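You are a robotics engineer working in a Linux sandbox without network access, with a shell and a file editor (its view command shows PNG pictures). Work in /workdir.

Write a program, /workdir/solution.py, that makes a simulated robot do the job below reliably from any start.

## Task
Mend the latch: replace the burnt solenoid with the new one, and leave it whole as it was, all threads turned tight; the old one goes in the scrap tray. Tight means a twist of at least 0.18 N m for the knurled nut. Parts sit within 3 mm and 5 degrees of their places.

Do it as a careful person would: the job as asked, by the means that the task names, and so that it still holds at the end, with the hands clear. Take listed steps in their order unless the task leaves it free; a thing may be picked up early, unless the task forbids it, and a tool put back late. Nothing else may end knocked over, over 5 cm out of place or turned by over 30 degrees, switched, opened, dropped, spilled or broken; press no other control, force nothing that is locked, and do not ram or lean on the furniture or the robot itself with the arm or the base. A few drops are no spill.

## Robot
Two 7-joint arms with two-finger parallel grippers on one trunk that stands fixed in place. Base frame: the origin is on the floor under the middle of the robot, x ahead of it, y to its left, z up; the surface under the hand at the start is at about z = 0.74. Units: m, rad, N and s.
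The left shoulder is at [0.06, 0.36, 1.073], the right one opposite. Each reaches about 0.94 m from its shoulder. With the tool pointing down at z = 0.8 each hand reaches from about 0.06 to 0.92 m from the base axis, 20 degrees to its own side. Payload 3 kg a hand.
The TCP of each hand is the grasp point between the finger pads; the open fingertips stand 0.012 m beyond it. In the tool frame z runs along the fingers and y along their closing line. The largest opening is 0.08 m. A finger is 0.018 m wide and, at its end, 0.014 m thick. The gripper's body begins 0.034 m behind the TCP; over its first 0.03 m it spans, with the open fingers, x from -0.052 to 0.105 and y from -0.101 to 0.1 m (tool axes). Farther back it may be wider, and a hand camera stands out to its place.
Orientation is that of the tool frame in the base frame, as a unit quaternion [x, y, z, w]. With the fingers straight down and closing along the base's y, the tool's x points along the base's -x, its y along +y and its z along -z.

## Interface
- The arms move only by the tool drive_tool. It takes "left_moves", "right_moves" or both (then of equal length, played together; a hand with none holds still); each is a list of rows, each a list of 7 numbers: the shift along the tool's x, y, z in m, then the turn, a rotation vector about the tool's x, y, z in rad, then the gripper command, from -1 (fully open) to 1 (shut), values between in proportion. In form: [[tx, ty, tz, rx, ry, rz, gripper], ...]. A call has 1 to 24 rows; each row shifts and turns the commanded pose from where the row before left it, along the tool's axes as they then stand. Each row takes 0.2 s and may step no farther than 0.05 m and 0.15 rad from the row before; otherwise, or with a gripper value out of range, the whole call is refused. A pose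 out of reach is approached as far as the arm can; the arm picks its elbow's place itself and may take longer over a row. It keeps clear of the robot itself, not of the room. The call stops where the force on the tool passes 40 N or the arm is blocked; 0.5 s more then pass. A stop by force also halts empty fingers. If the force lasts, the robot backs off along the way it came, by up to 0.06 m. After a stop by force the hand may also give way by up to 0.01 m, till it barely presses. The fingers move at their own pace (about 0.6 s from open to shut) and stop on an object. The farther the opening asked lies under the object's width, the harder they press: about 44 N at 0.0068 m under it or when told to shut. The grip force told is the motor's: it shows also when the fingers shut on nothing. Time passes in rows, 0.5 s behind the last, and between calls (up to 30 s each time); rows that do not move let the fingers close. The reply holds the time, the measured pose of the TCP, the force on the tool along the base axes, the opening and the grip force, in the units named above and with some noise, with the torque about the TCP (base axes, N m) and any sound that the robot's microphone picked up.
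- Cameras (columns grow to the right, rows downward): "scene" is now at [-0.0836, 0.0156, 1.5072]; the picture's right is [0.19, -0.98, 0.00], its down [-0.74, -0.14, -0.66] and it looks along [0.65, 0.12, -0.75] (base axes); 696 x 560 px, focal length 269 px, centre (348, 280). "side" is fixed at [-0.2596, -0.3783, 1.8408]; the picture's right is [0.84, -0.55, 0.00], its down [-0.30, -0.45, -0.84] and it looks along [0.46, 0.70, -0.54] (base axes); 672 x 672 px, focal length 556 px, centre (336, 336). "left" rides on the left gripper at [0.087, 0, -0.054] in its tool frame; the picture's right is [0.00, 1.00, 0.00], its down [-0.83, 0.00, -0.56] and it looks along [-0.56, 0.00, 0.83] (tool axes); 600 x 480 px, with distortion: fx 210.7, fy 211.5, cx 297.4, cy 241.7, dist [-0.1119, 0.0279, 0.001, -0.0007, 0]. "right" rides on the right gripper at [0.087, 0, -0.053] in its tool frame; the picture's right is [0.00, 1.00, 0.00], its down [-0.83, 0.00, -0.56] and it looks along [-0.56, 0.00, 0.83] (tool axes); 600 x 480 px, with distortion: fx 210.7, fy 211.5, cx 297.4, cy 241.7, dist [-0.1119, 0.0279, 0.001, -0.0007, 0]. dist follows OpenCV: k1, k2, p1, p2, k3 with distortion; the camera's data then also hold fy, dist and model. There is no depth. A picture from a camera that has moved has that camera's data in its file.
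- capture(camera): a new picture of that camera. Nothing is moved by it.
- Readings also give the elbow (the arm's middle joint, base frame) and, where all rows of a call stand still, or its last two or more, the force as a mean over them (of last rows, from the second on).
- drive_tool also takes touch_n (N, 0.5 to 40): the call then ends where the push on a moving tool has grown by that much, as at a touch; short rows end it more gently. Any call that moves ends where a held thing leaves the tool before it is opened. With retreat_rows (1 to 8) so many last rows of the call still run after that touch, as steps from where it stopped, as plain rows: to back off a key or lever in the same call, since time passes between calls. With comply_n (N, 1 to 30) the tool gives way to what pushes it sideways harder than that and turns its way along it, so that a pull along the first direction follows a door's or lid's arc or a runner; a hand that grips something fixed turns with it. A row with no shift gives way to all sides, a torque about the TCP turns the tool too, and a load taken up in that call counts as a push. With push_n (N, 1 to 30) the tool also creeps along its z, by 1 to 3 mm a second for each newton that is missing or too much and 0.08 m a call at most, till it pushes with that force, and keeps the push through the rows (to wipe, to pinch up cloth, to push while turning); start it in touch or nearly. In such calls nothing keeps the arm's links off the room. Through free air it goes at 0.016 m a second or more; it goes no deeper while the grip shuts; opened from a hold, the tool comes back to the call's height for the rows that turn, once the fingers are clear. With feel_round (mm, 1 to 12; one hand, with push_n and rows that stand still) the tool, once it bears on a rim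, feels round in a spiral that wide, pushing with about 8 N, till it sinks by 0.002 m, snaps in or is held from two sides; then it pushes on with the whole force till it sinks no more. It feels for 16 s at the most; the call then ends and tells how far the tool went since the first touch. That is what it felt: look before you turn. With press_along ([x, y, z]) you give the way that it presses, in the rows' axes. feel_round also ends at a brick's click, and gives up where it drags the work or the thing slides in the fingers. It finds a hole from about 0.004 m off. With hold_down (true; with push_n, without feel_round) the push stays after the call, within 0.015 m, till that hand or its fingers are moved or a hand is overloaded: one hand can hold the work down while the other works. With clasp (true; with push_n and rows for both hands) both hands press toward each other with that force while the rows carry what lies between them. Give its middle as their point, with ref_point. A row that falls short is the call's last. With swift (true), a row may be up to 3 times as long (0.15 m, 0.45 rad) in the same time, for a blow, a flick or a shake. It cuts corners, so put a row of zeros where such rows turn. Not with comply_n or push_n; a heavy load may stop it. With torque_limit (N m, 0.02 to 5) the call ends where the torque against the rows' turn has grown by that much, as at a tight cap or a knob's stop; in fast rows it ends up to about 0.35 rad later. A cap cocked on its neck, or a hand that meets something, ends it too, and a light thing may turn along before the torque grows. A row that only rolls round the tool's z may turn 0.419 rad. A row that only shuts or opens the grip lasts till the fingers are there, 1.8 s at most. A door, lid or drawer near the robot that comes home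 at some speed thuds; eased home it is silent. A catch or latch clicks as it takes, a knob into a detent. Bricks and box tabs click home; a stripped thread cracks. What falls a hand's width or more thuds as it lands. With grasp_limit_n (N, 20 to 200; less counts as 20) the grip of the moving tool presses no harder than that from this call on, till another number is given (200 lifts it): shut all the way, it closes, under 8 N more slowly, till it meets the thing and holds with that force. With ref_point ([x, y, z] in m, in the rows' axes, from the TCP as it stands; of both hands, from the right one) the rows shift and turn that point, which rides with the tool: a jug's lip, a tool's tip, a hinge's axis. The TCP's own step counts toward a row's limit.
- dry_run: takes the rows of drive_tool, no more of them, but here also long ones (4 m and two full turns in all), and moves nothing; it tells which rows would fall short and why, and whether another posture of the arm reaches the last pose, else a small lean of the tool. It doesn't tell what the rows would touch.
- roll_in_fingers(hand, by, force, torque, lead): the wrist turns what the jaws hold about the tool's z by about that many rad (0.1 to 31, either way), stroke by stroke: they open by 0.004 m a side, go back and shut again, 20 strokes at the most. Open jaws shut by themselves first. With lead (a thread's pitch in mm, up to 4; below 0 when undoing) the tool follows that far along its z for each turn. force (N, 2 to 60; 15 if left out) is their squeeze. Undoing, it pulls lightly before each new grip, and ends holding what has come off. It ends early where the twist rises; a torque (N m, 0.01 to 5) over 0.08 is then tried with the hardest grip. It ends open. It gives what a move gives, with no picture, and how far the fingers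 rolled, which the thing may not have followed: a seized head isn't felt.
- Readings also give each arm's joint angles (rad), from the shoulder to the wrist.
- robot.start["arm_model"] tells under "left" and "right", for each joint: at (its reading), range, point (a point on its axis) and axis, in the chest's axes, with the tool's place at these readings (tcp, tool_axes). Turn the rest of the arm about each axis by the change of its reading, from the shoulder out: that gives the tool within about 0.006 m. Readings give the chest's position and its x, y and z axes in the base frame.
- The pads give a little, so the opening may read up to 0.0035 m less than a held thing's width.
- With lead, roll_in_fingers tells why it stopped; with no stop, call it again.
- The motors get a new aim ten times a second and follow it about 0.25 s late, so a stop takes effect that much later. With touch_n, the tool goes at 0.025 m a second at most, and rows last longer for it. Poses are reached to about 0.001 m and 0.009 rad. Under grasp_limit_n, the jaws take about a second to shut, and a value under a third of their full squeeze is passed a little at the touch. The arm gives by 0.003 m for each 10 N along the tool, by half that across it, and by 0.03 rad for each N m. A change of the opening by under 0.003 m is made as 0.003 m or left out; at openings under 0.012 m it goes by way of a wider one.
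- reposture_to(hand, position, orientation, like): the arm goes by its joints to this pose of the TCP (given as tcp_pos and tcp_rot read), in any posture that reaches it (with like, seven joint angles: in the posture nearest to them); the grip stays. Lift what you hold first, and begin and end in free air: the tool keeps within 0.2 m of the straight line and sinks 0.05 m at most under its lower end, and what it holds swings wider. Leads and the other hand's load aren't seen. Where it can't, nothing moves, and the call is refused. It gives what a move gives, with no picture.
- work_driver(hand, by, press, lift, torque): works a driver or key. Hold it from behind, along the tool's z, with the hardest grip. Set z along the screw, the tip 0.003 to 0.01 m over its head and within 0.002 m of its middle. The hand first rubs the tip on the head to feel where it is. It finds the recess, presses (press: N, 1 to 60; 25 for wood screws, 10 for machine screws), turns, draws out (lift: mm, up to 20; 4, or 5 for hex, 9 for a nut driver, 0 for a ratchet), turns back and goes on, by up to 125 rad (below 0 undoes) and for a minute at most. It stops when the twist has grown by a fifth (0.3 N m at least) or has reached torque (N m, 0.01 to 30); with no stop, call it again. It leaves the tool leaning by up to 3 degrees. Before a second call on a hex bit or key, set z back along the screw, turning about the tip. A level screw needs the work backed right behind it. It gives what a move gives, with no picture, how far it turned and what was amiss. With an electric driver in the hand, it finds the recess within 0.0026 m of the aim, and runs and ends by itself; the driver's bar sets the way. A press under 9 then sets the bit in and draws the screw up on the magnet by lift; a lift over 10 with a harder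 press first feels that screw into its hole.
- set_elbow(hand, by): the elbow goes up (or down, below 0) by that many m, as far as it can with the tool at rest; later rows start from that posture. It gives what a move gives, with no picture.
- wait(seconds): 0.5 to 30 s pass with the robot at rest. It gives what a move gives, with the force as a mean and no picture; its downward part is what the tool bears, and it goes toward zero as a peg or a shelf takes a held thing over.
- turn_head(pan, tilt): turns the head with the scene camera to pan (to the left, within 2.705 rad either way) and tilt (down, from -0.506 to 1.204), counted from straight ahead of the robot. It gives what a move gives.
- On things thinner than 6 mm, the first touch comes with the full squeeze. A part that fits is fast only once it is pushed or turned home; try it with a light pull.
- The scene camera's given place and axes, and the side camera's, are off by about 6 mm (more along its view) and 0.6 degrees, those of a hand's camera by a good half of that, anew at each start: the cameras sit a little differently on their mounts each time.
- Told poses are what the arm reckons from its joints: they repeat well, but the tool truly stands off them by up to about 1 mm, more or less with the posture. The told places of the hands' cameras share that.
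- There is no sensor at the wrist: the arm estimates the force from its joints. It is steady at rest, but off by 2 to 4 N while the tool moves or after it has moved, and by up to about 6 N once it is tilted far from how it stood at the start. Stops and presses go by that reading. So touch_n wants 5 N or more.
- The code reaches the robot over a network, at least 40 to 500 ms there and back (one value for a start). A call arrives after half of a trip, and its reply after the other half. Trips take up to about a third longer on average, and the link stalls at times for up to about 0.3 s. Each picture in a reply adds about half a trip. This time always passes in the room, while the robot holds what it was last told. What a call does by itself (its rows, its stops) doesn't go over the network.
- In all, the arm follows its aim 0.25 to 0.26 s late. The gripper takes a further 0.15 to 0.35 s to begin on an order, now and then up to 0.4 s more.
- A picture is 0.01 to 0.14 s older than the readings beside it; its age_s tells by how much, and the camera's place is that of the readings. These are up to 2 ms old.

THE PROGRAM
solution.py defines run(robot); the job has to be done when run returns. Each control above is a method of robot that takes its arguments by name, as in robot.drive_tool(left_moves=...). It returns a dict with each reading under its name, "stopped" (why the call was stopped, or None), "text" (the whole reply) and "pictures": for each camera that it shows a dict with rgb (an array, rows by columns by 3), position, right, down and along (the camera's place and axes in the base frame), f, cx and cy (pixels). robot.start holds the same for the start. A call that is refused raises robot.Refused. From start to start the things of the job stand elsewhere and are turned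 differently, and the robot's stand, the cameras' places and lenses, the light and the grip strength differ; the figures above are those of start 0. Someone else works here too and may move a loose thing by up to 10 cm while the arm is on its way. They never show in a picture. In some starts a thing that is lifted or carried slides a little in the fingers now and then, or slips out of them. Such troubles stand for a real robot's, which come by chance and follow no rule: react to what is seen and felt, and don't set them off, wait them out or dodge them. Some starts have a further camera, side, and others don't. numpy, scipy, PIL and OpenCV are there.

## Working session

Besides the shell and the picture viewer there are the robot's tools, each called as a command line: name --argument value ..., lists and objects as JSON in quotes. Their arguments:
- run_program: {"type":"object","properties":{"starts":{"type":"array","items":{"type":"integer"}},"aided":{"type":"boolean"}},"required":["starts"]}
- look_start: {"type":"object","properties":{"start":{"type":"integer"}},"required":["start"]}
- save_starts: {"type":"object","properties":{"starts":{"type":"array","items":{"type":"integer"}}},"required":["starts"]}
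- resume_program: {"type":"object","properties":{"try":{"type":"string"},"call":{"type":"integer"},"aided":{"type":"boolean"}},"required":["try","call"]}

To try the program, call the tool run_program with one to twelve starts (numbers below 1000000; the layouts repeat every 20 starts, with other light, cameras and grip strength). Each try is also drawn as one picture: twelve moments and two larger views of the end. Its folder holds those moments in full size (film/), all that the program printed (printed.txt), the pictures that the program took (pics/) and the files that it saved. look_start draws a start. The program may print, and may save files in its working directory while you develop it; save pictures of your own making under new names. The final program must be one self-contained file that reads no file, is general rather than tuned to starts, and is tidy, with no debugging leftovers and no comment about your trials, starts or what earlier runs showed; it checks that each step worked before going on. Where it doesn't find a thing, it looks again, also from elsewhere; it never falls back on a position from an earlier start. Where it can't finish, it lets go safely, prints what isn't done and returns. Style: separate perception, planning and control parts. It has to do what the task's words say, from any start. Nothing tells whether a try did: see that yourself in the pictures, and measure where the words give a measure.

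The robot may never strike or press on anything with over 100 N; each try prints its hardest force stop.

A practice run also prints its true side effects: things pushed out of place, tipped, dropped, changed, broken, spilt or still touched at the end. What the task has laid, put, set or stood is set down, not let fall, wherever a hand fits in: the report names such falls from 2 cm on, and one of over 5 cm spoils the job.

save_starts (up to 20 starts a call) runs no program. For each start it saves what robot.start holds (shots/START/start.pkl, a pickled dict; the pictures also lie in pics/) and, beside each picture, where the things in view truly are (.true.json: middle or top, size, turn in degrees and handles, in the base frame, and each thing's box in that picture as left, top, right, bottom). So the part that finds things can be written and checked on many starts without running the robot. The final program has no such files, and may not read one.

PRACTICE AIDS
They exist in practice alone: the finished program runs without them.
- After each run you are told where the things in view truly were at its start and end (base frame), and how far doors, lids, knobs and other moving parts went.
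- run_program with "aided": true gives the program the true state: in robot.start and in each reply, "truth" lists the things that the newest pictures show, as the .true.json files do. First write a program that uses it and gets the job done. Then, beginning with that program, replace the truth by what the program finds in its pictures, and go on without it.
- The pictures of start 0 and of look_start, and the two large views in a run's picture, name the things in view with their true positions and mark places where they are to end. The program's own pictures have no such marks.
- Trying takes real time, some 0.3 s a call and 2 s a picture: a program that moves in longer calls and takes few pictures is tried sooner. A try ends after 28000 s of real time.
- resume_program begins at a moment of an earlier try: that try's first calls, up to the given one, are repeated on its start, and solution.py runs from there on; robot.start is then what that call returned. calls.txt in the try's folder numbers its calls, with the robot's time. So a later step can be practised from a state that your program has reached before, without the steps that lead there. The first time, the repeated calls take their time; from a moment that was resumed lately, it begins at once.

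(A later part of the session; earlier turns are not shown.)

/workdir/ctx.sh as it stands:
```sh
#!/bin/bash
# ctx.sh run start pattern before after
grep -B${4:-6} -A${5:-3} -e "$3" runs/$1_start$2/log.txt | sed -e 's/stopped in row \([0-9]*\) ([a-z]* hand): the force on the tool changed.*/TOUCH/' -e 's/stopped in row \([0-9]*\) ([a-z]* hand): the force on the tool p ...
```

```bash
cd /workdir && W=170 ./ctx.sh 024 3 '^!! insert the nut does not' 62 0 | grep -v "fit black"
```

```text
      TRUTH {'knurled': ([0.384,0.186,0.757],-159.0,0)}
#247 capture right
     in_fingers {'resting': False} [0.0,0.0,-12.3][0.0,0.0,-120.0]
>> catch_thread
>> insert
#248 t406.9 drive r 11  [0.4001,0.0507,0.8144] [0.1,0.3,-129.0] F [0.1,0.6,-1.0] Tz 0.02 o 0.0242 38.0  
      TRUTH {'knurled': ([0.4,0.051,0.808],-173.0,1)}
#249 capture right
     in_fingers {'resting': False} [0.0,0.0,-13.0][0.0,0.0,-120.0]
#250 t408.1 drive r 2  [0.4001,0.0508,0.8144] [0.1,0.3,-129.0] F [0.0,0.7,-1.2] Tz 0.03 o 0.0242 37.2  
#251 t409.0 drive r 2  [0.3992,0.0507,0.8144] [-0.3,-0.1,-129.6] F [0.2,0.5,-1.0] Tz -0.05 o 0.0242 37.7  
      TRUTH {'knurled': ([0.399,0.051,0.808],-174.0,0)}
#252 t410.0 drive r 2  [0.3982,0.0505,0.8144] [-0.3,-0.1,-129.4] F [0.3,-0.2,-1.2] Tz -0.11 o 0.0242 37.7  
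      TRUTH {'knurled': ([0.398,0.051,0.808],-174.0,0)}
#253 t411.6 drive r 6 {'touch_n': 8.0} [0.3981,0.0512,0.8053] [-0.2,-0.1,-129.4] F [0.0,1.6,-0.9] Tz 0.01 o 0.0242 38.5  TOUCH
      TRUTH {'knurled': ([0.398,0.051,0.799],-174.0,0)}
#254 t413.0 drive r 3 {'touch_n': 12} [0.3981,0.0512,0.8053] [-0.2,-0.1,-129.4] F [-0.3,1.4,0.2] Tz 0.0 o 0.0242 38.8  TOUCH
#255 t419.0 drive r 4 {'push_n': 9,'feel_round': 3} [0.398,0.0511,0.8052] [-0.0,0.3,-130.2] F [-0.1,2.5,-0.3] Tz -0.06 o 0.0242 37.8  stopped in row 4 (right hand): it sa
      TRUTH {'knurled': ([0.398,0.051,0.799],-175.0,0)}
#256 t420.0 drive r 2  [0.3978,0.0506,0.8143] [-0.0,0.3,-130.3] F [0.6,0.1,-0.5] Tz -0.03 o 0.0242 38.3  
      TRUTH {'knurled': ([0.398,0.051,0.808],-175.0,0)}
#257 t421.5 drive r 5  [0.3991,0.0509,0.8147] [-0.0,0.3,-129.7] F [-1.0,0.7,-0.4] Tz -0.08 o 0.0242 38.1  
      TRUTH {'knurled': ([0.399,0.051,0.808],-174.0,0)}
#258 capture right
     in_fingers {'resting': False} [0.0,0.0,-13.1][0.0,0.0,-120.0]
#259 t422.7 drive r 2  [0.3991,0.0509,0.8147] [-0.0,0.3,-129.7] F [-0.7,0.7,-0.6] Tz -0.08 o 0.0242 37.6  
#260 t423.6 drive r 2  [0.3991,0.0506,0.8148] [0.1,-0.2,-129.3] F [0.4,0.4,-0.5] Tz -0.03 o 0.0242 38.2  
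#261 t424.6 drive r 2  [0.3991,0.0505,0.8148] [0.1,-0.2,-129.3] F [0.4,0.3,-0.2] Tz -0.04 o 0.0242 38.5  
      TRUTH {'knurled': ([0.399,0.05,0.808],-174.0,1)}
#262 t426.3 drive r 6 {'touch_n': 8.0} [0.398,0.051,0.8055] [0.1,-0.0,-129.3] F [-0.4,0.4,0.6] Tz 0.0 o 0.0242 38.5  TOUCH
      TRUTH {'knurled': ([0.398,0.051,0.799],-174.0,0)}
#263 t427.5 drive r 3 {'touch_n': 12} [0.398,0.051,0.8055] [0.1,-0.0,-129.3] F [-0.1,0.4,0.7] Tz 0.0 o 0.0242 38.4  TOUCH
#264 t433.6 drive r 4 {'push_n': 9,'feel_round': 3} [0.3979,0.051,0.8054] [-0.0,0.3,-129.4] F [0.9,0.3,-0.1] Tz -0.04 o 0.0242 38.0  stopped in row 4 (right hand): it san
#265 t434.6 drive r 2  [0.3981,0.0507,0.8145] [-0.1,0.3,-129.4] F [1.2,-0.4,-1.9] Tz -0.16 o 0.0242 38.1  
      TRUTH {'knurled': ([0.398,0.051,0.808],-174.0,0)}
#266 t436.1 drive r 5  [0.3989,0.0506,0.8147] [-0.1,0.3,-129.4] F [-0.5,-0.8,-0.2] Tz -0.2 o 0.0242 38.7  
      TRUTH {'knurled': ([0.399,0.051,0.808],-174.0,0)}
#267 capture right
     in_fingers {'resting': False} [0.0,0.0,-13.1][0.0,0.0,-120.0]
#268 t437.3 drive r 2  [0.3989,0.0506,0.8147] [-0.1,0.3,-129.4] F [-0.6,-0.7,-0.3] Tz -0.2 o 0.0242 38.3  
#269 t438.3 drive r 2  [0.399,0.0508,0.8146] [0.1,-0.4,-129.4] F [-0.7,-0.7,-0.8] Tz -0.06 o 0.0242 38.8  
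      TRUTH {'knurled': ([0.399,0.051,0.808],-174.0,1)}
#270 t439.2 drive r 2  [0.399,0.0507,0.8147] [-0.1,0.2,-129.9] F [-0.6,0.3,0.2] Tz -0.07 o 0.0242 37.7  
      TRUTH {'knurled': ([0.399,0.051,0.808],-175.0,0)}
#271 t441.0 drive r 6 {'touch_n': 8.0} [0.3982,0.0509,0.8051] [-0.1,0.0,-129.8] F [0.8,-0.7,0.9] Tz 0.04 o 0.0242 38.3  TOUCH
      TRUTH {'knurled': ([0.398,0.051,0.799],-175.0,0)}
#272 t442.2 drive r 3 {'touch_n': 12} [0.3982,0.0509,0.8051] [-0.1,0.0,-129.9] F [0.9,0.0,0.1] Tz 0.04 o 0.0242 38.1  TOUCH
#273 t448.7 drive r 4 {'push_n': 9,'feel_round': 3} [0.3981,0.0508,0.8051] [-0.0,0.8,-130.3] F [-0.5,0.7,-0.4] Tz -0.07 o 0.0242 38.1  stopped in row 4 (right hand): it s
#274 t449.6 drive r 2  [0.3982,0.0507,0.814] [-0.1,0.6,-130.3] F [0.8,0.0,-1.5] Tz -0.12 o 0.0242 38.0  
      TRUTH {'knurled': ([0.398,0.051,0.808],-175.0,0)}
!! insert the nut does not go into its place
```

```bash
cd /workdir && W=170 ./ctx.sh 024 7 '^#.*held thing left' 6 62 | grep -v "fit black\|capture"
```

```text
     fit green [495.9,100.5,821.7][0.1,0.2,89.9] -> [495.9,100.5,821.4][0.1,0.7,89.9] sup 0.39
     fit green [495.9,100.5,813.7][0.1,0.2,89.9] -> [495.9,100.5,821.4][0.1,0.8,89.9] sup 0.38
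     fit green [495.8,100.5,805.7][0.1,0.2,89.9] -> [495.9,100.5,821.4][0.1,0.8,89.9] sup 0.37
     in_fingers {'resting': False} None
     parking_place [482.5,-79.5,740.0][0.0,0.0,89.9]
>> set_down
#81 t164.3 drive r 13  [0.4894,0.0053,0.8168] [-0.2,-0.0,89.9] F [0.9,-0.8,-0.7] Tz 0.12 o 0.0418 0.1  SLIP row 6
      TRUTH {'latch c': ([0.493,0.04,0.775],-81.0,11)}
!! set_down the right hand did not arrive (SLIP row 6
!! take_off the right hand did not arrive (SLIP row 6
>> let_go
#82 t165.3 drive r 1  [0.4893,0.0053,0.817] [-0.2,-0.0,89.9] F [0.2,-1.0,-1.0] Tz 0.01 o 0.0 23.9  
#83 t166.6 drive r 1  [0.4893,0.0053,0.817] [-0.2,-0.0,89.9] F [0.2,-1.2,-1.0] Tz 0.01 o 0.0119 0.0  
#84 t168.0 drive r 3  [0.4892,0.0051,0.8497] [-0.2,-0.0,89.9] F [-0.1,-1.7,1.0] Tz -0.06 o 0.0119 0.0  
>> take_off cover
>> locate cover
#85 t169.8 drive r 1  [0.4892,0.0052,0.8496] [-0.2,-0.0,89.9] F [0.0,-1.5,1.2] Tz -0.06 o 0.0799 0.0  
#86 t174.2 drive r 18  [0.4891,0.0047,0.9147] [-0.1,0.0,-139.4] F [2.6,-2.9,-1.8] Tz -0.11 o 0.0799 0.1  
#88 t176.4 drive r 5  [0.4895,0.0057,0.9149] [0.3,-0.0,130.6] F [0.8,-2.0,2.6] Tz -0.03 o 0.0799 0.2  
#90 t178.6 drive r 5  [0.4895,0.0048,0.9145] [0.1,-0.3,40.5] F [0.4,-1.1,-1.4] Tz -0.03 o 0.0799 0.0  
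      TRUTH {'burnt s': ([0.498,0.069,0.765],-90.0,0)}
#92 t180.8 drive r 5  [0.4892,0.0056,0.9148] [0.2,0.1,-49.8] F [0.7,-0.2,0.3] Tz -0.25 o 0.0799 0.1  
     spots [[0.494,0.035,0.76]]
     rough_pose [0.494 0.035 0.76 ] 0.89
     fitted [492.4,44.0,795.1][180.0,0.0,98.7] -> [490.0,38.2,791.4][168.7,-4.8,98.5] sup 0.97
     fitted [483.6,41.7,792.3][145.6,-3.4,99.8] -> [487.4,37.4,794.4][156.0,-4.9,98.4] sup 0.69
     find cover [490.0,38.2,791.4][168.7,-4.8,98.5]
#94 t187.6 drive r 3  [0.4931,0.0402,0.8753] [-0.0,0.1,-47.3] F [1.4,-2.8,-1.4] Tz 0.0 o 0.0799 0.2  
#96 t189.8 drive r 5  [0.4926,0.0398,0.8755] [-0.2,0.1,43.1] F [1.7,-1.5,-0.4] Tz -0.01 o 0.0799 0.0  
#98 t192.0 drive r 5  [0.4932,0.0394,0.8753] [-0.0,0.1,132.8] F [1.3,-0.7,-1.8] Tz -0.02 o 0.0799 0.2  
#100 t194.2 drive r 5  [0.4928,0.0401,0.8752] [0.1,0.1,-137.0] F [0.0,0.2,-2.1] Tz -0.08 o 0.0799 0.0  
#102 t196.6 set_e r  {'hand': 'right','by': 0.2} [0.4931,0.0406,0.8755] [-0.1,-0.1,-137.2] F [0.7,-0.4,-1.0] Tz -0.14 o 0.0799 0.1  
     spots [[0.498,0.03,0.76]]
     rough_pose [0.498 0.03  0.76 ] 0.93
     fitted [492.4,40.7,793.3][180.0,0.0,96.1] -> [495.5,41.4,760.1][-10.8,-4.7,98.5] sup 0.97
     fitted [488.5,38.2,792.6][164.8,-7.6,97.2] -> [495.5,41.4,760.1][-10.8,-4.7,98.5] sup 0.97
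     find cover [495.5,41.4,760.1][-10.8,-4.7,98.5]
     sits False
>> pick cover
     righting_grasp right [0.0,0.0,-16.0][0.0,0.0,0.0] w0.052 g0.068 False rest [0.0,0.0,0.0][0.0,0.0,0.0]
#103 t202.8 drive r 1  [0.493,0.0399,0.875] [0.0,0.0,-137.2] F [1.4,-0.8,-1.6] Tz -0.01 o 0.068 0.1  
#104 t207.4 drive r 19  [0.4816,0.0381,0.8327] [-10.8,-4.7,98.6] F [-0.1,-1.2,0.2] Tz 0.17 o 0.068 0.1  
#105 t208.6 drive r 2  [0.4818,0.0383,0.8316] [-10.8,-4.7,98.7] F [0.4,-1.6,0.0] Tz 0.19 o 0.068 0.0  
#106 t209.8 drive r 2  [0.4826,0.0386,0.8318] [-10.8,-4.7,98.7] F [0.0,-1.4,-0.2] Tz 0.14 o 0.068 0.0  
#107 t214.5 drive r 20 {'touch_n': 8.0} [0.4932,0.0404,0.7755] [-10.8,-4.7,98.7] F [1.9,-1.1,-0.2] Tz 0.15 o 0.068 0.0  
#108 t216.4 drive r 1 {'grasp_limit_n': 50} [0.4935,0.0403,0.7754] [-10.8,-4.8,98.3] F [1.6,-0.9,-0.3] Tz 0.02 o 0.0518 30.7  
#109 t218.8 drive r 8  [0.4938,0.0406,0.8137] [-10.8,-4.7,98.3] F [-0.9,-1.7,-0.4] Tz -0.03 o 0.0518 31.4  
      TRUTH {'latch c': ([0.494,0.041,0.813],-81.0,11)}
     parking_place [482.5,-79.5,740.0][0.0,0.0,89.9]
>> set_down
#110 t225.7 drive r 9  [0.484,-0.0779,0.7786] [-0.1,-0.4,89.7] F [-5.5,-3.0,31.1] Tz 0.03 o 0.0515 30.7  
      TRUTH {'latch c': ([0.484,-0.073,0.756],-91.0,0)}
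!! set_down the right hand did not arrive (it fell short)
!! take_off the right hand did not arrive (it fell short)
>> let_go
#111 t226.7 drive r 1  [0.4841,-0.0778,0.7785] [-0.1,-0.6,89.8] F [-4.8,-2.7,29.8] Tz 0.06 o 0.0515 30.6  
     parking_place [482.5,-79.5,740.0][0.0,0.0,89.9]
>> set_down
#112 t233.2 drive r 1  [0.486,-0.0778,0.7782] [0.0,-0.5,89.7] F [2.4,-2.0,0.0] Tz -0.03 o 0.0515 30.9  FORCE55 row 1
      TRUTH {'latch c': ([0.486,-0.073,0.756],-91.0,0)}
!! set_down the right hand did not arrive (FORCE55 row 1
```

```bash
cd /workdir && cat src/x_slip.py; ls runs | tr '\n' ' '; for r in runs/018* runs/019*; do echo $r; head -c 600 $r/printed.txt; done
```

```text
def _truth(p,name):
    for n,k,e in reversed(_LOG):
        for x in e.get('truth') or []:
            if x['name']==name and 'centre' in x: return x
def _tp(x):
    c=np.array(x['centre'],float);a=np.radians(x['yaw'])
    if 'solenoid' in x['name']: c[:2]+=0.006*np.array([np.cos(a),np.sin(a)]);a+=np.pi
    return shift(c[0],c[1],TABLE,rz=a)
def _run(robot):
    job=Job(robot); job.survey(); arm=job.right; say=robot.say
    rng=np.random.default_rng(1)
    A=job.latch@shift(x=-0.17); 
    for cyc in range(16):
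        grip=(20,40)[cyc%2]; h=(0.012,0.05)[(cyc//2)%2]
        x=_truth(robot,'solenoid'); P=_tp(x); job.where[NEW]=P
        if not comfortable('right',P@shift(z=0.024)): P=P@shift(rz=np.pi)
        arm.open(0.05)
        job.travel(arm,P@shift(z=0.06)); arm.look()
        x=_truth(robot,'solenoid'); Q=_tp(x)
        if apart(Q,P)>0.003: continue
        arm.lower(TABLE+0.024); arm.close(grip)
        if not arm.holds(NEW): say('MISSED'); arm.open(0.05); arm.rise(0.04); continue
        job.hold=Hold(arm,NEW,shift(z=-0.024))
        def rel():
            x=_truth(robot,'solenoid'); return np.round(apply(np.linalg.inv(arm.pose),x['centre'])*1000,1).tolist(), round(float(np.degrees(wrapped(np.radians(x['yaw'])-heading(arm.pose))))), x['tilt']
        say('CYC',cyc,grip,h,rel())
        try:
            if apart(P,A)>0.05: job.travel(arm,upright(shift(z=0.024+h)@A,heading(arm.aim)))
            for k in range(3):
                for dx in (0.12,0.0):
                    arm.reach(upright(shift(x=dx,z=0.024+h)@A,heading(arm.aim)),speed=0.08); say('REL',rel())
            arm.lower(TABLE+0.012); job.release()
        except Trouble as e:
            say('SLIP',cyc,grip,h,rel(),str(e)[:60]); job.hold=None; arm.look(); say('AFTER',rel()); arm.open(0.05); arm.rise(0.04)
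002_start3 003_start3 004_start3 005_start3 006_start3 007_start3 008_start3 009_start3 010_start3 011_start3 012_start14 012_start3 012_start4 013_start0 013_start1 013_start11 013_start13 013_start14 013_start16 013_start2 013_start6 013_start8 013_start9 014_start0 015_start0 016_start2 017_start0 018_start0 018_start2 019_start0 020_start3 020_start8 021_start0 021_start6 022_start0 023_start0 024_start1 024_start11 024_start14 024_start3 024_start5 024_start7 runs/018_start0
runs/018_start2
runs/019_start0
```

```bash
cd /workdir && W=170 ./ctx.sh 024 14 '^#.*passed its limit' 7 12 | grep -v "capture"; W=170 ./ctx.sh 024 14 '^#.*held thing left' 3 30 | grep -v "capture\|fit red\|drive . 5"
```

```text
      TRUTH {'burnt s': ([0.548,-0.081,0.765],-90.0,0)}
     fit green [546.2,-49.7,821.1][0.3,0.0,90.1] -> [546.2,-49.7,820.9][0.3,-0.2,90.1] sup 0.70
     fit green [546.2,-49.7,813.1][0.3,0.0,90.1] -> [546.2,-49.7,820.9][0.3,-0.2,90.1] sup 0.70
     fit green [546.1,-49.7,805.1][0.3,0.0,90.1] -> [546.2,-49.7,820.9][0.3,-0.2,90.1] sup 0.70
     in_fingers {'resting': False} [0.1,-0.0,-18.2][0.0,-0.2,0.0]
     parking_place [547.4,-229.4,740.0][0.0,0.0,89.7]
>> set_down
#81 t159.1 drive r 13  [0.548,-0.2277,0.7842] [0.3,0.0,89.8] F [1.6,-0.6,0.5] Tz -0.02 o 0.0521 0.1  FORCE40 row 13
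      TRUTH {'latch c': ([0.546,-0.223,0.756],-91.0,0)}
!! set_down the right hand did not arrive (FORCE40 row 13
!! take_off the right hand did not arrive (FORCE40 row 13
>> let_go
#82 t160.8 drive r 1  [0.5482,-0.2276,0.7844] [0.3,0.0,89.8] F [1.8,-0.8,0.9] Tz -0.06 o 0.0 27.1  
      TRUTH {'latch c': ([0.54,-0.223,0.756],-90.0,0)}
#83 t162.2 drive r 1  [0.5481,-0.2276,0.7844] [0.3,0.0,89.8] F [1.4,-1.1,0.6] Tz -0.15 o 0.012 0.0  
      TRUTH {'latch c': ([0.541,-0.223,0.756],-90.0,0)}
#84 t164.1 drive r 6  [0.5483,-0.2273,0.8496] [0.3,0.0,89.8] F [1.3,-1.2,0.2] Tz -0.16 o 0.012 0.2  
>> take_off cover
>> locate cover
#85 t166.1 drive r 1  [0.5483,-0.2271,0.8495] [0.3,0.0,89.8] F [1.3,-1.3,0.1] Tz -0.16 o 0.0799 0.1  
#122 t240.4 drive l 2  [0.5477,-0.0881,0.8037] [-0.1,-0.2,-90.2] F [1.4,0.7,0.1] Tz -0.06 o 0.042 0.0  
#123 t243.0 drive l 9 {'touch_n': 8.0} [0.5477,-0.0876,0.7769] [-0.1,0.1,-90.2] F [0.8,0.7,0.2] Tz 0.2 o 0.042 0.0  
#124 t244.8 drive l 1 {'grasp_limit_n': 50} [0.5477,-0.0876,0.7766] [-0.1,0.2,-90.2] F [0.7,0.9,-0.1] Tz 0.2 o 0.0235 40.1  
#125 t247.3 drive l 10  [0.5476,-0.0875,0.8221] [-0.0,0.2,-90.2] F [0.0,1.3,-0.7] Tz -0.25 o 0.0 30.0  SLIP row 10
!! pick the left hand did not arrive (SLIP row 10
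!! scrap_old the left hand did not arrive (SLIP row 10
>> let_go
#126 t248.2 drive l 1  [0.5477,-0.0875,0.8221] [-0.1,0.1,-90.2] F [-0.8,0.8,-0.6] Tz -0.19 o 0.0 30.5  
#127 t249.6 drive l 1  [0.5476,-0.0875,0.8221] [-0.1,0.1,-90.2] F [-0.8,0.8,-0.6] Tz -0.19 o 0.012 0.0  
#128 t250.9 drive l 3  [0.5477,-0.0873,0.8503] [-0.1,0.1,-90.2] F [0.3,0.1,-0.5] Tz -0.12 o 0.012 0.0  
>> scrap_old
>> look_in_tray
#129 t252.3 drive l 1  [0.5477,-0.0873,0.8501] [-0.1,0.1,-90.2] F [0.3,0.2,-0.5] Tz -0.1 o 0.0799 0.0  
#130 t256.3 drive l 16  [0.568,0.1357,0.8467] [0.3,0.1,156.3] F [0.9,0.8,0.3] Tz -0.09 o 0.0799 0.0  
     colour_share scrap tray 0.98
     filled False
>> locate burnt solenoid
#132 t260.2 drive l 13  [0.464,0.268,0.9625] [0.0,-0.3,-101.6] F [0.7,-0.1,0.7] Tz -0.05 o 0.0799 0.1  
#133 t263.5 drive l 13  [0.3596,0.3993,1.0776] [-0.1,0.3,0.5] F [1.1,-0.6,-0.8] Tz 0.03 o 0.0799 0.1  
#134 t267.0 drive r 12  [0.5473,-0.0871,0.8848] [0.2,0.1,-60.6] F [0.6,-1.2,0.9] Tz -0.14 o 0.0797 0.1  
#142 t276.4 set_e r  {'hand': 'right','by': 0.2} [0.5472,-0.0867,0.8857] [-0.7,0.2,-150.7] F [0.1,-0.3,0.0] Tz -0.3 o 0.0797 0.1  
     spots [[0.548,-0.087,0.76],[0.613,0.048,0.8],[0.583,0.053,0.77],[0.548,0.053,0.78]]
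     rough_pose [ 0.548 -0.087  0.76 ] 0.82
     fitted [547.8,-86.7,752.1][0.0,0.0,-87.3] -> [546.3,-87.3,754.2][-1.1,-0.9,-90.0] sup 0.55
--
#149 t297.3 drive l 9 {'touch_n': 8.0} [0.5473,-0.0879,0.7774] [0.1,-0.1,-90.3] F [0.7,0.9,0.5] Tz 0.05 o 0.042 0.1  
#150 t299.2 drive l 1 {'grasp_limit_n': 50} [0.5476,-0.0877,0.7776] [-0.2,-0.1,-90.3] F [0.1,1.0,0.6] Tz 0.07 o 0.0235 39.4  
      TRUTH {'burnt s': ([0.548,-0.081,0.765],-90.0,1)}
#151 t300.7 drive l 10  [0.5473,-0.0882,0.8002] [-0.2,-0.1,-90.3] F [1.1,0.1,1.0] Tz -0.13 o 0.0134 0.0  SLIP row 5
      TRUTH {'burnt s': ([0.548,-0.081,0.765],-90.0,0)}
!! pick the left hand did not arrive (SLIP row 5
!! scrap_old the left hand did not arrive (SLIP row 5
>> let_go
#152 t301.7 drive l 1  [0.5473,-0.0882,0.8] [-0.2,-0.1,-90.3] F [1.0,-0.1,1.0] Tz -0.1 o 0.0 27.6  
#153 t302.8 drive l 1  [0.5473,-0.0881,0.8] [-0.2,-0.1,-90.3] F [1.0,-0.1,1.0] Tz -0.12 o 0.012 0.1  
>> scrap_old
>> look_in_tray
#155 t306.3 drive l 1  [0.547,-0.0879,0.8498] [-0.2,-0.1,-90.3] F [0.0,0.1,0.3] Tz -0.05 o 0.0797 0.0  
#156 t310.3 drive l 16  [0.5713,0.1345,0.8472] [0.1,0.2,156.1] F [1.0,-0.1,0.4] Tz 0.03 o 0.0797 0.1  
     colour_share scrap tray 0.99
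     filled False
>> locate burnt solenoid
#158 t314.3 drive l 13  [0.4662,0.2678,0.9631] [-0.1,-0.3,-101.9] F [-0.5,-0.3,-0.2] Tz -0.09 o 0.0797 0.0  
#159 t317.7 drive l 13  [0.3613,0.4005,1.0783] [-0.2,-0.2,-0.2] F [0.4,0.4,-0.5] Tz 0.0 o 0.0797 0.0  
#160 t321.0 drive r 13  [0.5459,-0.0855,0.8639] [0.0,0.4,-60.7] F [0.3,-1.2,-0.2] Tz -0.17 o 0.0797 0.0  
#168 t330.0 set_e r  {'hand': 'right','by': 0.2} [0.5457,-0.0861,0.8641] [-0.6,0.3,-150.7] F [1.8,-0.5,-0.2] Tz -0.08 o 0.0797 0.0  
     spots [[0.547,-0.083,0.76],[0.572,0.052,0.77],[0.612,0.052,0.79],[0.407,-0.203,0.79]]
     rough_pose [ 0.547 -0.083  0.76 ] 0.87
```

```bash
cd /workdir && ls && wc -l src/*.py && cat build.sh && cat src/a_head.py src/b_shapes.py
```

```text
ba0.py
body.py
build.sh
cases.py
core.py
ctx.sh
dbg.py
ed.py
fit0.py
lib0.py
mont.py
pics
runs
shots
show.sh
solution.py
src
src_v1
start0
t1.py
t10.py
t11.py
t12.py
t13.py
t14.py
t15.py
t16.py
t17.py
t18.py
t2.py
t3.py
t4.py
t5.py
t6.py
t7.py
t8.py
t9.py
tmp
v.py
    24 src/a_head.py
   199 src/b_shapes.py
   224 src/c_see.py
   210 src/c_see2.py
   129 src/c_see3.py
    26 src/collect.py
   295 src/d_plan.py
    10 src/d_plan0.py
   165 src/e_ctrl.py
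   528 src/f_job.py
    10 src/x_common.py
    66 src/x_drop.py
    34 src/x_env.py
    35 src/x_slip.py
    13 src/x_torque.py
    80 src/z_dev.py
  2048 total
#!/bin/bash
cd /workdir
cat src/a_head.py src/b_shapes.py src/c_see.py src/c_see2.py src/c_see3.py src/d_plan.py src/e_ctrl.py src/f_job.py > core.py
if [ "$1" = final ]; then cp core.py solution.py; else cat core.py src/z_dev.py $1 > solution.py; fi
python3 -c "import solution" && wc -l core.py
"""Mend the locker latch: swap its burnt solenoid for the new one and close it again.

The file has five parts: the shapes of the things, perception (pictures to poses),
planning (poses to hand targets), control (hand targets to robot calls) and the job.
A pose is a 4 x 4 matrix in the base frame; a thing's origin is the middle of its
underside and its x runs along its length.
"""
from contextlib import suppress
from dataclasses import dataclass
from functools import cache

import cv2
import numpy as np
from scipy import ndimage
from scipy.spatial import ConvexHull
from scipy.spatial.transform import Rotation

TABLE = 0.74


class Trouble(Exception):
    """A step of the job could not be done."""


# ---------------------------------------------------------------------------
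# Shapes
# ---------------------------------------------------------------------------

def shift(x=0.0, y=0.0, z=0.0, rx=0.0, ry=0.0, rz=0.0):
    """The pose made of a translation and a rotation vector."""
    pose = np.eye(4)
    pose[:3, :3] = Rotation.from_rotvec([rx, ry, rz]).as_matrix()
    pose[:3, 3] = x, y, z
    return pose


def apply(pose, points):
    """Points, moved by a pose or by each of a stack of poses."""
    offset = pose[:, None, :3, 3] if pose.ndim == 3 else pose[:3, 3]
    return np.asarray(points) @ np.swapaxes(pose[..., :3, :3], -1, -2) + offset


def heading(pose):
    return np.arctan2(pose[..., 1, 0], pose[..., 0, 0])


def lean(pose):
    return np.arccos(np.clip(pose[..., 2, 2], -1, 1))


def wrapped(angle):
    return (angle + np.pi) % (2 * np.pi) - np.pi


def at_height(pose, z):
    return shift(z=z - pose[2, 3]) @ pose


def upright(pose, angle=None):
    """The pose without its lean, and with another heading if one is given."""
    return shift(*pose[:3, 3], rz=heading(pose) if angle is None else angle)


def apart(one, other):
    """Level distance between two poses."""
    return float(np.linalg.norm(one[:2, 3] - other[:2, 3]))


def alike(one, other, distance):
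    return apart(one, other) < distance and abs(wrapped(heading(one) - heading(other))) < 0.1


def stands(pose):
    """Whether a pose is upright on the table."""
    return lean(pose) < 1e-3 and abs(pose[2, 3] - TABLE) < 1e-4


class Solid:
    """A convex body of one colour, with sample points along its edges."""

    def __init__(self, colour, corners, spacing=0.0025):
        self.colour = colour
        self.corners = np.array(corners, float)
        hull = ConvexHull(self.corners)
        self.planes = np.unique(hull.equations.round(7), axis=0)
        samples = []
        for face, neighbours in enumerate(hull.neighbors):
            for opposite, other in enumerate(neighbours):
                normals = hull.equations[[face, other], :3]
                if other < face or normals[0] @ normals[1] > 0.9999:
                    continue
                a, b = self.corners[np.delete(hull.simplices[face], opposite)]
                length = np.linalg.norm(b - a)
                count = int(length / spacing)
                samples += [(a + (b - a) * (k + 0.5) / count, (b - a) / length, *normals)
                            for k in range(count)]
        self.samples = np.array(samples).reshape(-1, 4, 3)

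    def outline(self, eye):
        """Points and directions of the edges that bound the body as seen from eye."""
        facing = np.einsum("nkd,nd->nk", self.samples[:, 2:], eye - self.samples[:, 0]) > 0
        rim = self.samples[facing[:, 0] != facing[:, 1]]
        return rim[:, 0], rim[:, 1]

    def entry(self, eye, rays):
        """The multiple of each ray at which it enters the body (inf for a miss)."""
        speed = rays @ self.planes[:, :3].T
        height = self.planes[:, :3] @ eye + self.planes[:, 3]
        crossing = -height / np.where(abs(speed) < 1e-12, 1e-12, speed)
        enter = np.where(speed < 0, crossing, -np.inf).max(axis=1)
        leave = np.where(speed >= 0, crossing, np.inf).min(axis=1)
        return np.where((enter < leave) & (leave > 0), enter, np.inf)


def box(xs, ys, zs):
    return [(x, y, z) for x in xs for y in ys for z in zs]


def slab(length, width, bottom, top):
    return box((-length / 2, length / 2), (-width / 2, width / 2), (bottom, top))


def drum(radius, bottom, top, sides=32):
    angles = np.arange(sides) * 2 * np.pi / sides
    return [(radius * np.cos(a), radius * np.sin(a), z) for a in angles for z in (bottom, top)]


def rounded(length, width, bottom, top, radius):
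    """A slab with all its edges rounded."""
    ways = np.array([way for way in box(*[(-1, 0, 1)] * 3) if any(way)], float)
    ways *= radius / np.linalg.norm(ways, axis=1, keepdims=True)
    core = slab(length - 2 * radius, width - 2 * radius, bottom + radius, top - radius)
    return [np.add(corner, way) for corner in core for way in ways]


def solenoid_solids(colour, coil):
    """A coil in a steel frame that covers its ends and its underside."""
    ends = [box((0.017 * end, 0.020 * end), (-0.012, 0.012), (0, 0.024)) for end in (-1, 1)]
    return (Solid(colour, coil, 0.002), *(Solid("steel", plate, 0.002) for plate in (*ends, slab(0.036, 0.024, 0, 0.002))))


@dataclass(frozen=True, eq=False)
class Part:
    """A loose thing. Its first solid is the one it is recognised by."""
    name: str
    solids: tuple
    length: float
    width: float
    height: float
    grasp_z: float = 0.0      # of the TCP over the underside
    jaw_gap: float = 0.0      # opening of the jaws on the way to it

    @property
    def colour(self):
        return self.solids[0].colour

    @property
    def long(self):
        """Whether its heading matters."""
        return self.length > self.width

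    def middle(self, pose):
        return apply(pose, (0, 0, self.height / 2))

    def lowest(self, pose):
        return min(apply(pose, solid.corners)[:, 2].min() for solid in self.solids)

    def turned(self, pose, **rotation):
        """The pose, turned about the part's middle and its own axes."""
        return pose @ shift(z=self.height / 2, **rotation) @ shift(z=-self.height / 2)


NUT = Part("nut", (Solid("black", drum(0.0125, 0.0045, 0.016), 0.002), Solid("brass", drum(0.0072, 0, 0.0045, 16), 0.002)),
           0.026, 0.026, 0.016, 0.0145, 0.042)
COVER = Part("cover", (Solid("green", slab(0.136, 0.052, 0, 0.032)),), 0.136, 0.052, 0.032, 0.018, 0.08)
NEW = Part("new solenoid", solenoid_solids("blue", rounded(0.035, 0.0225, 0.0015, 0.0235, 0.004)),
           0.040, 0.024, 0.024, 0.024, 0.042)
OLD = Part("burnt solenoid", solenoid_solids("brown", rounded(0.036, 0.0225, 0.001, 0.0245, 0.003)),
           0.040, 0.024, 0.024, 0.024, 0.042)
TRAY = Part("scrap tray", (Solid("red", slab(0.104, 0.079, 0, 0) + slab(0.112, 0.087, 0.020, 0.022), 0.005),),
            0.112, 0.087, 0.025)

PLUNGER = 0.012           # beyond a solenoid's body
FINGERTIP = 0.012         # beyond the TCP
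WIDEST = 0.08             # opening of the jaws
PALM = 0.034              # behind the TCP

# The latch's origin is on the table under its stud; its x runs from the pocket to the stud.
PLATE_Z = 0.013
STUD_Z = 0.054
LATCH_BASE = (Solid("dark", slab(0.200, 0.084, 0, 0.0097), 0.004),
              Solid("steel", slab(0.176, 0.060, 0.010, PLATE_Z), 0.004))
LATCH_RIM = Solid("steel", slab(0.128, 0.044, PLATE_Z, 0.023), 1.0)
SEAT = {NEW: shift(x=-0.038, z=PLATE_Z), OLD: shift(x=-0.038, z=PLATE_Z),
        COVER: shift(z=PLATE_Z), NUT: shift(z=PLATE_Z + COVER.height)}


def placed(solids, pose):
    """A scene is a list of (solid, pose)."""
    return [(solid, pose) for solid in solids]


def latch_scene(parts):
    """The latch with the given parts in their seats, in its own frame."""
    return placed(LATCH_BASE, np.eye(4)) + [body for part in parts for body in placed(part.solids, SEAT[part])]


def hand_solids(opening):
    """Fingers and palm, as far as they hide things from the hand's camera.

    The hand's frame is upright: its origin is the TCP, its z runs from the fingertips to
    the wrist, and its camera looks along x.
    """
    half = opening / 2 - 0.001
    solids = [Solid("hand", box((-0.03, 0.06), (-0.11, 0.11), (0.038, 0.06)), 1.0)]
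    for side in (-1, 1):
        pad = box((-0.011, 0.011), (side * half, side * (half + 0.018)), (-0.011, 0.008))
        link = (box((-0.011, 0.011), (side * (half + 0.004), side * (half + 0.021)), (0.0, 0.006))
                + box((-0.014, 0.014), (side * (half + 0.016), side * (half + 0.045)), (0.04,)))
        solids += [Solid("hand", pad, 1.0), Solid("hand", link, 1.0)]
    return solids
```

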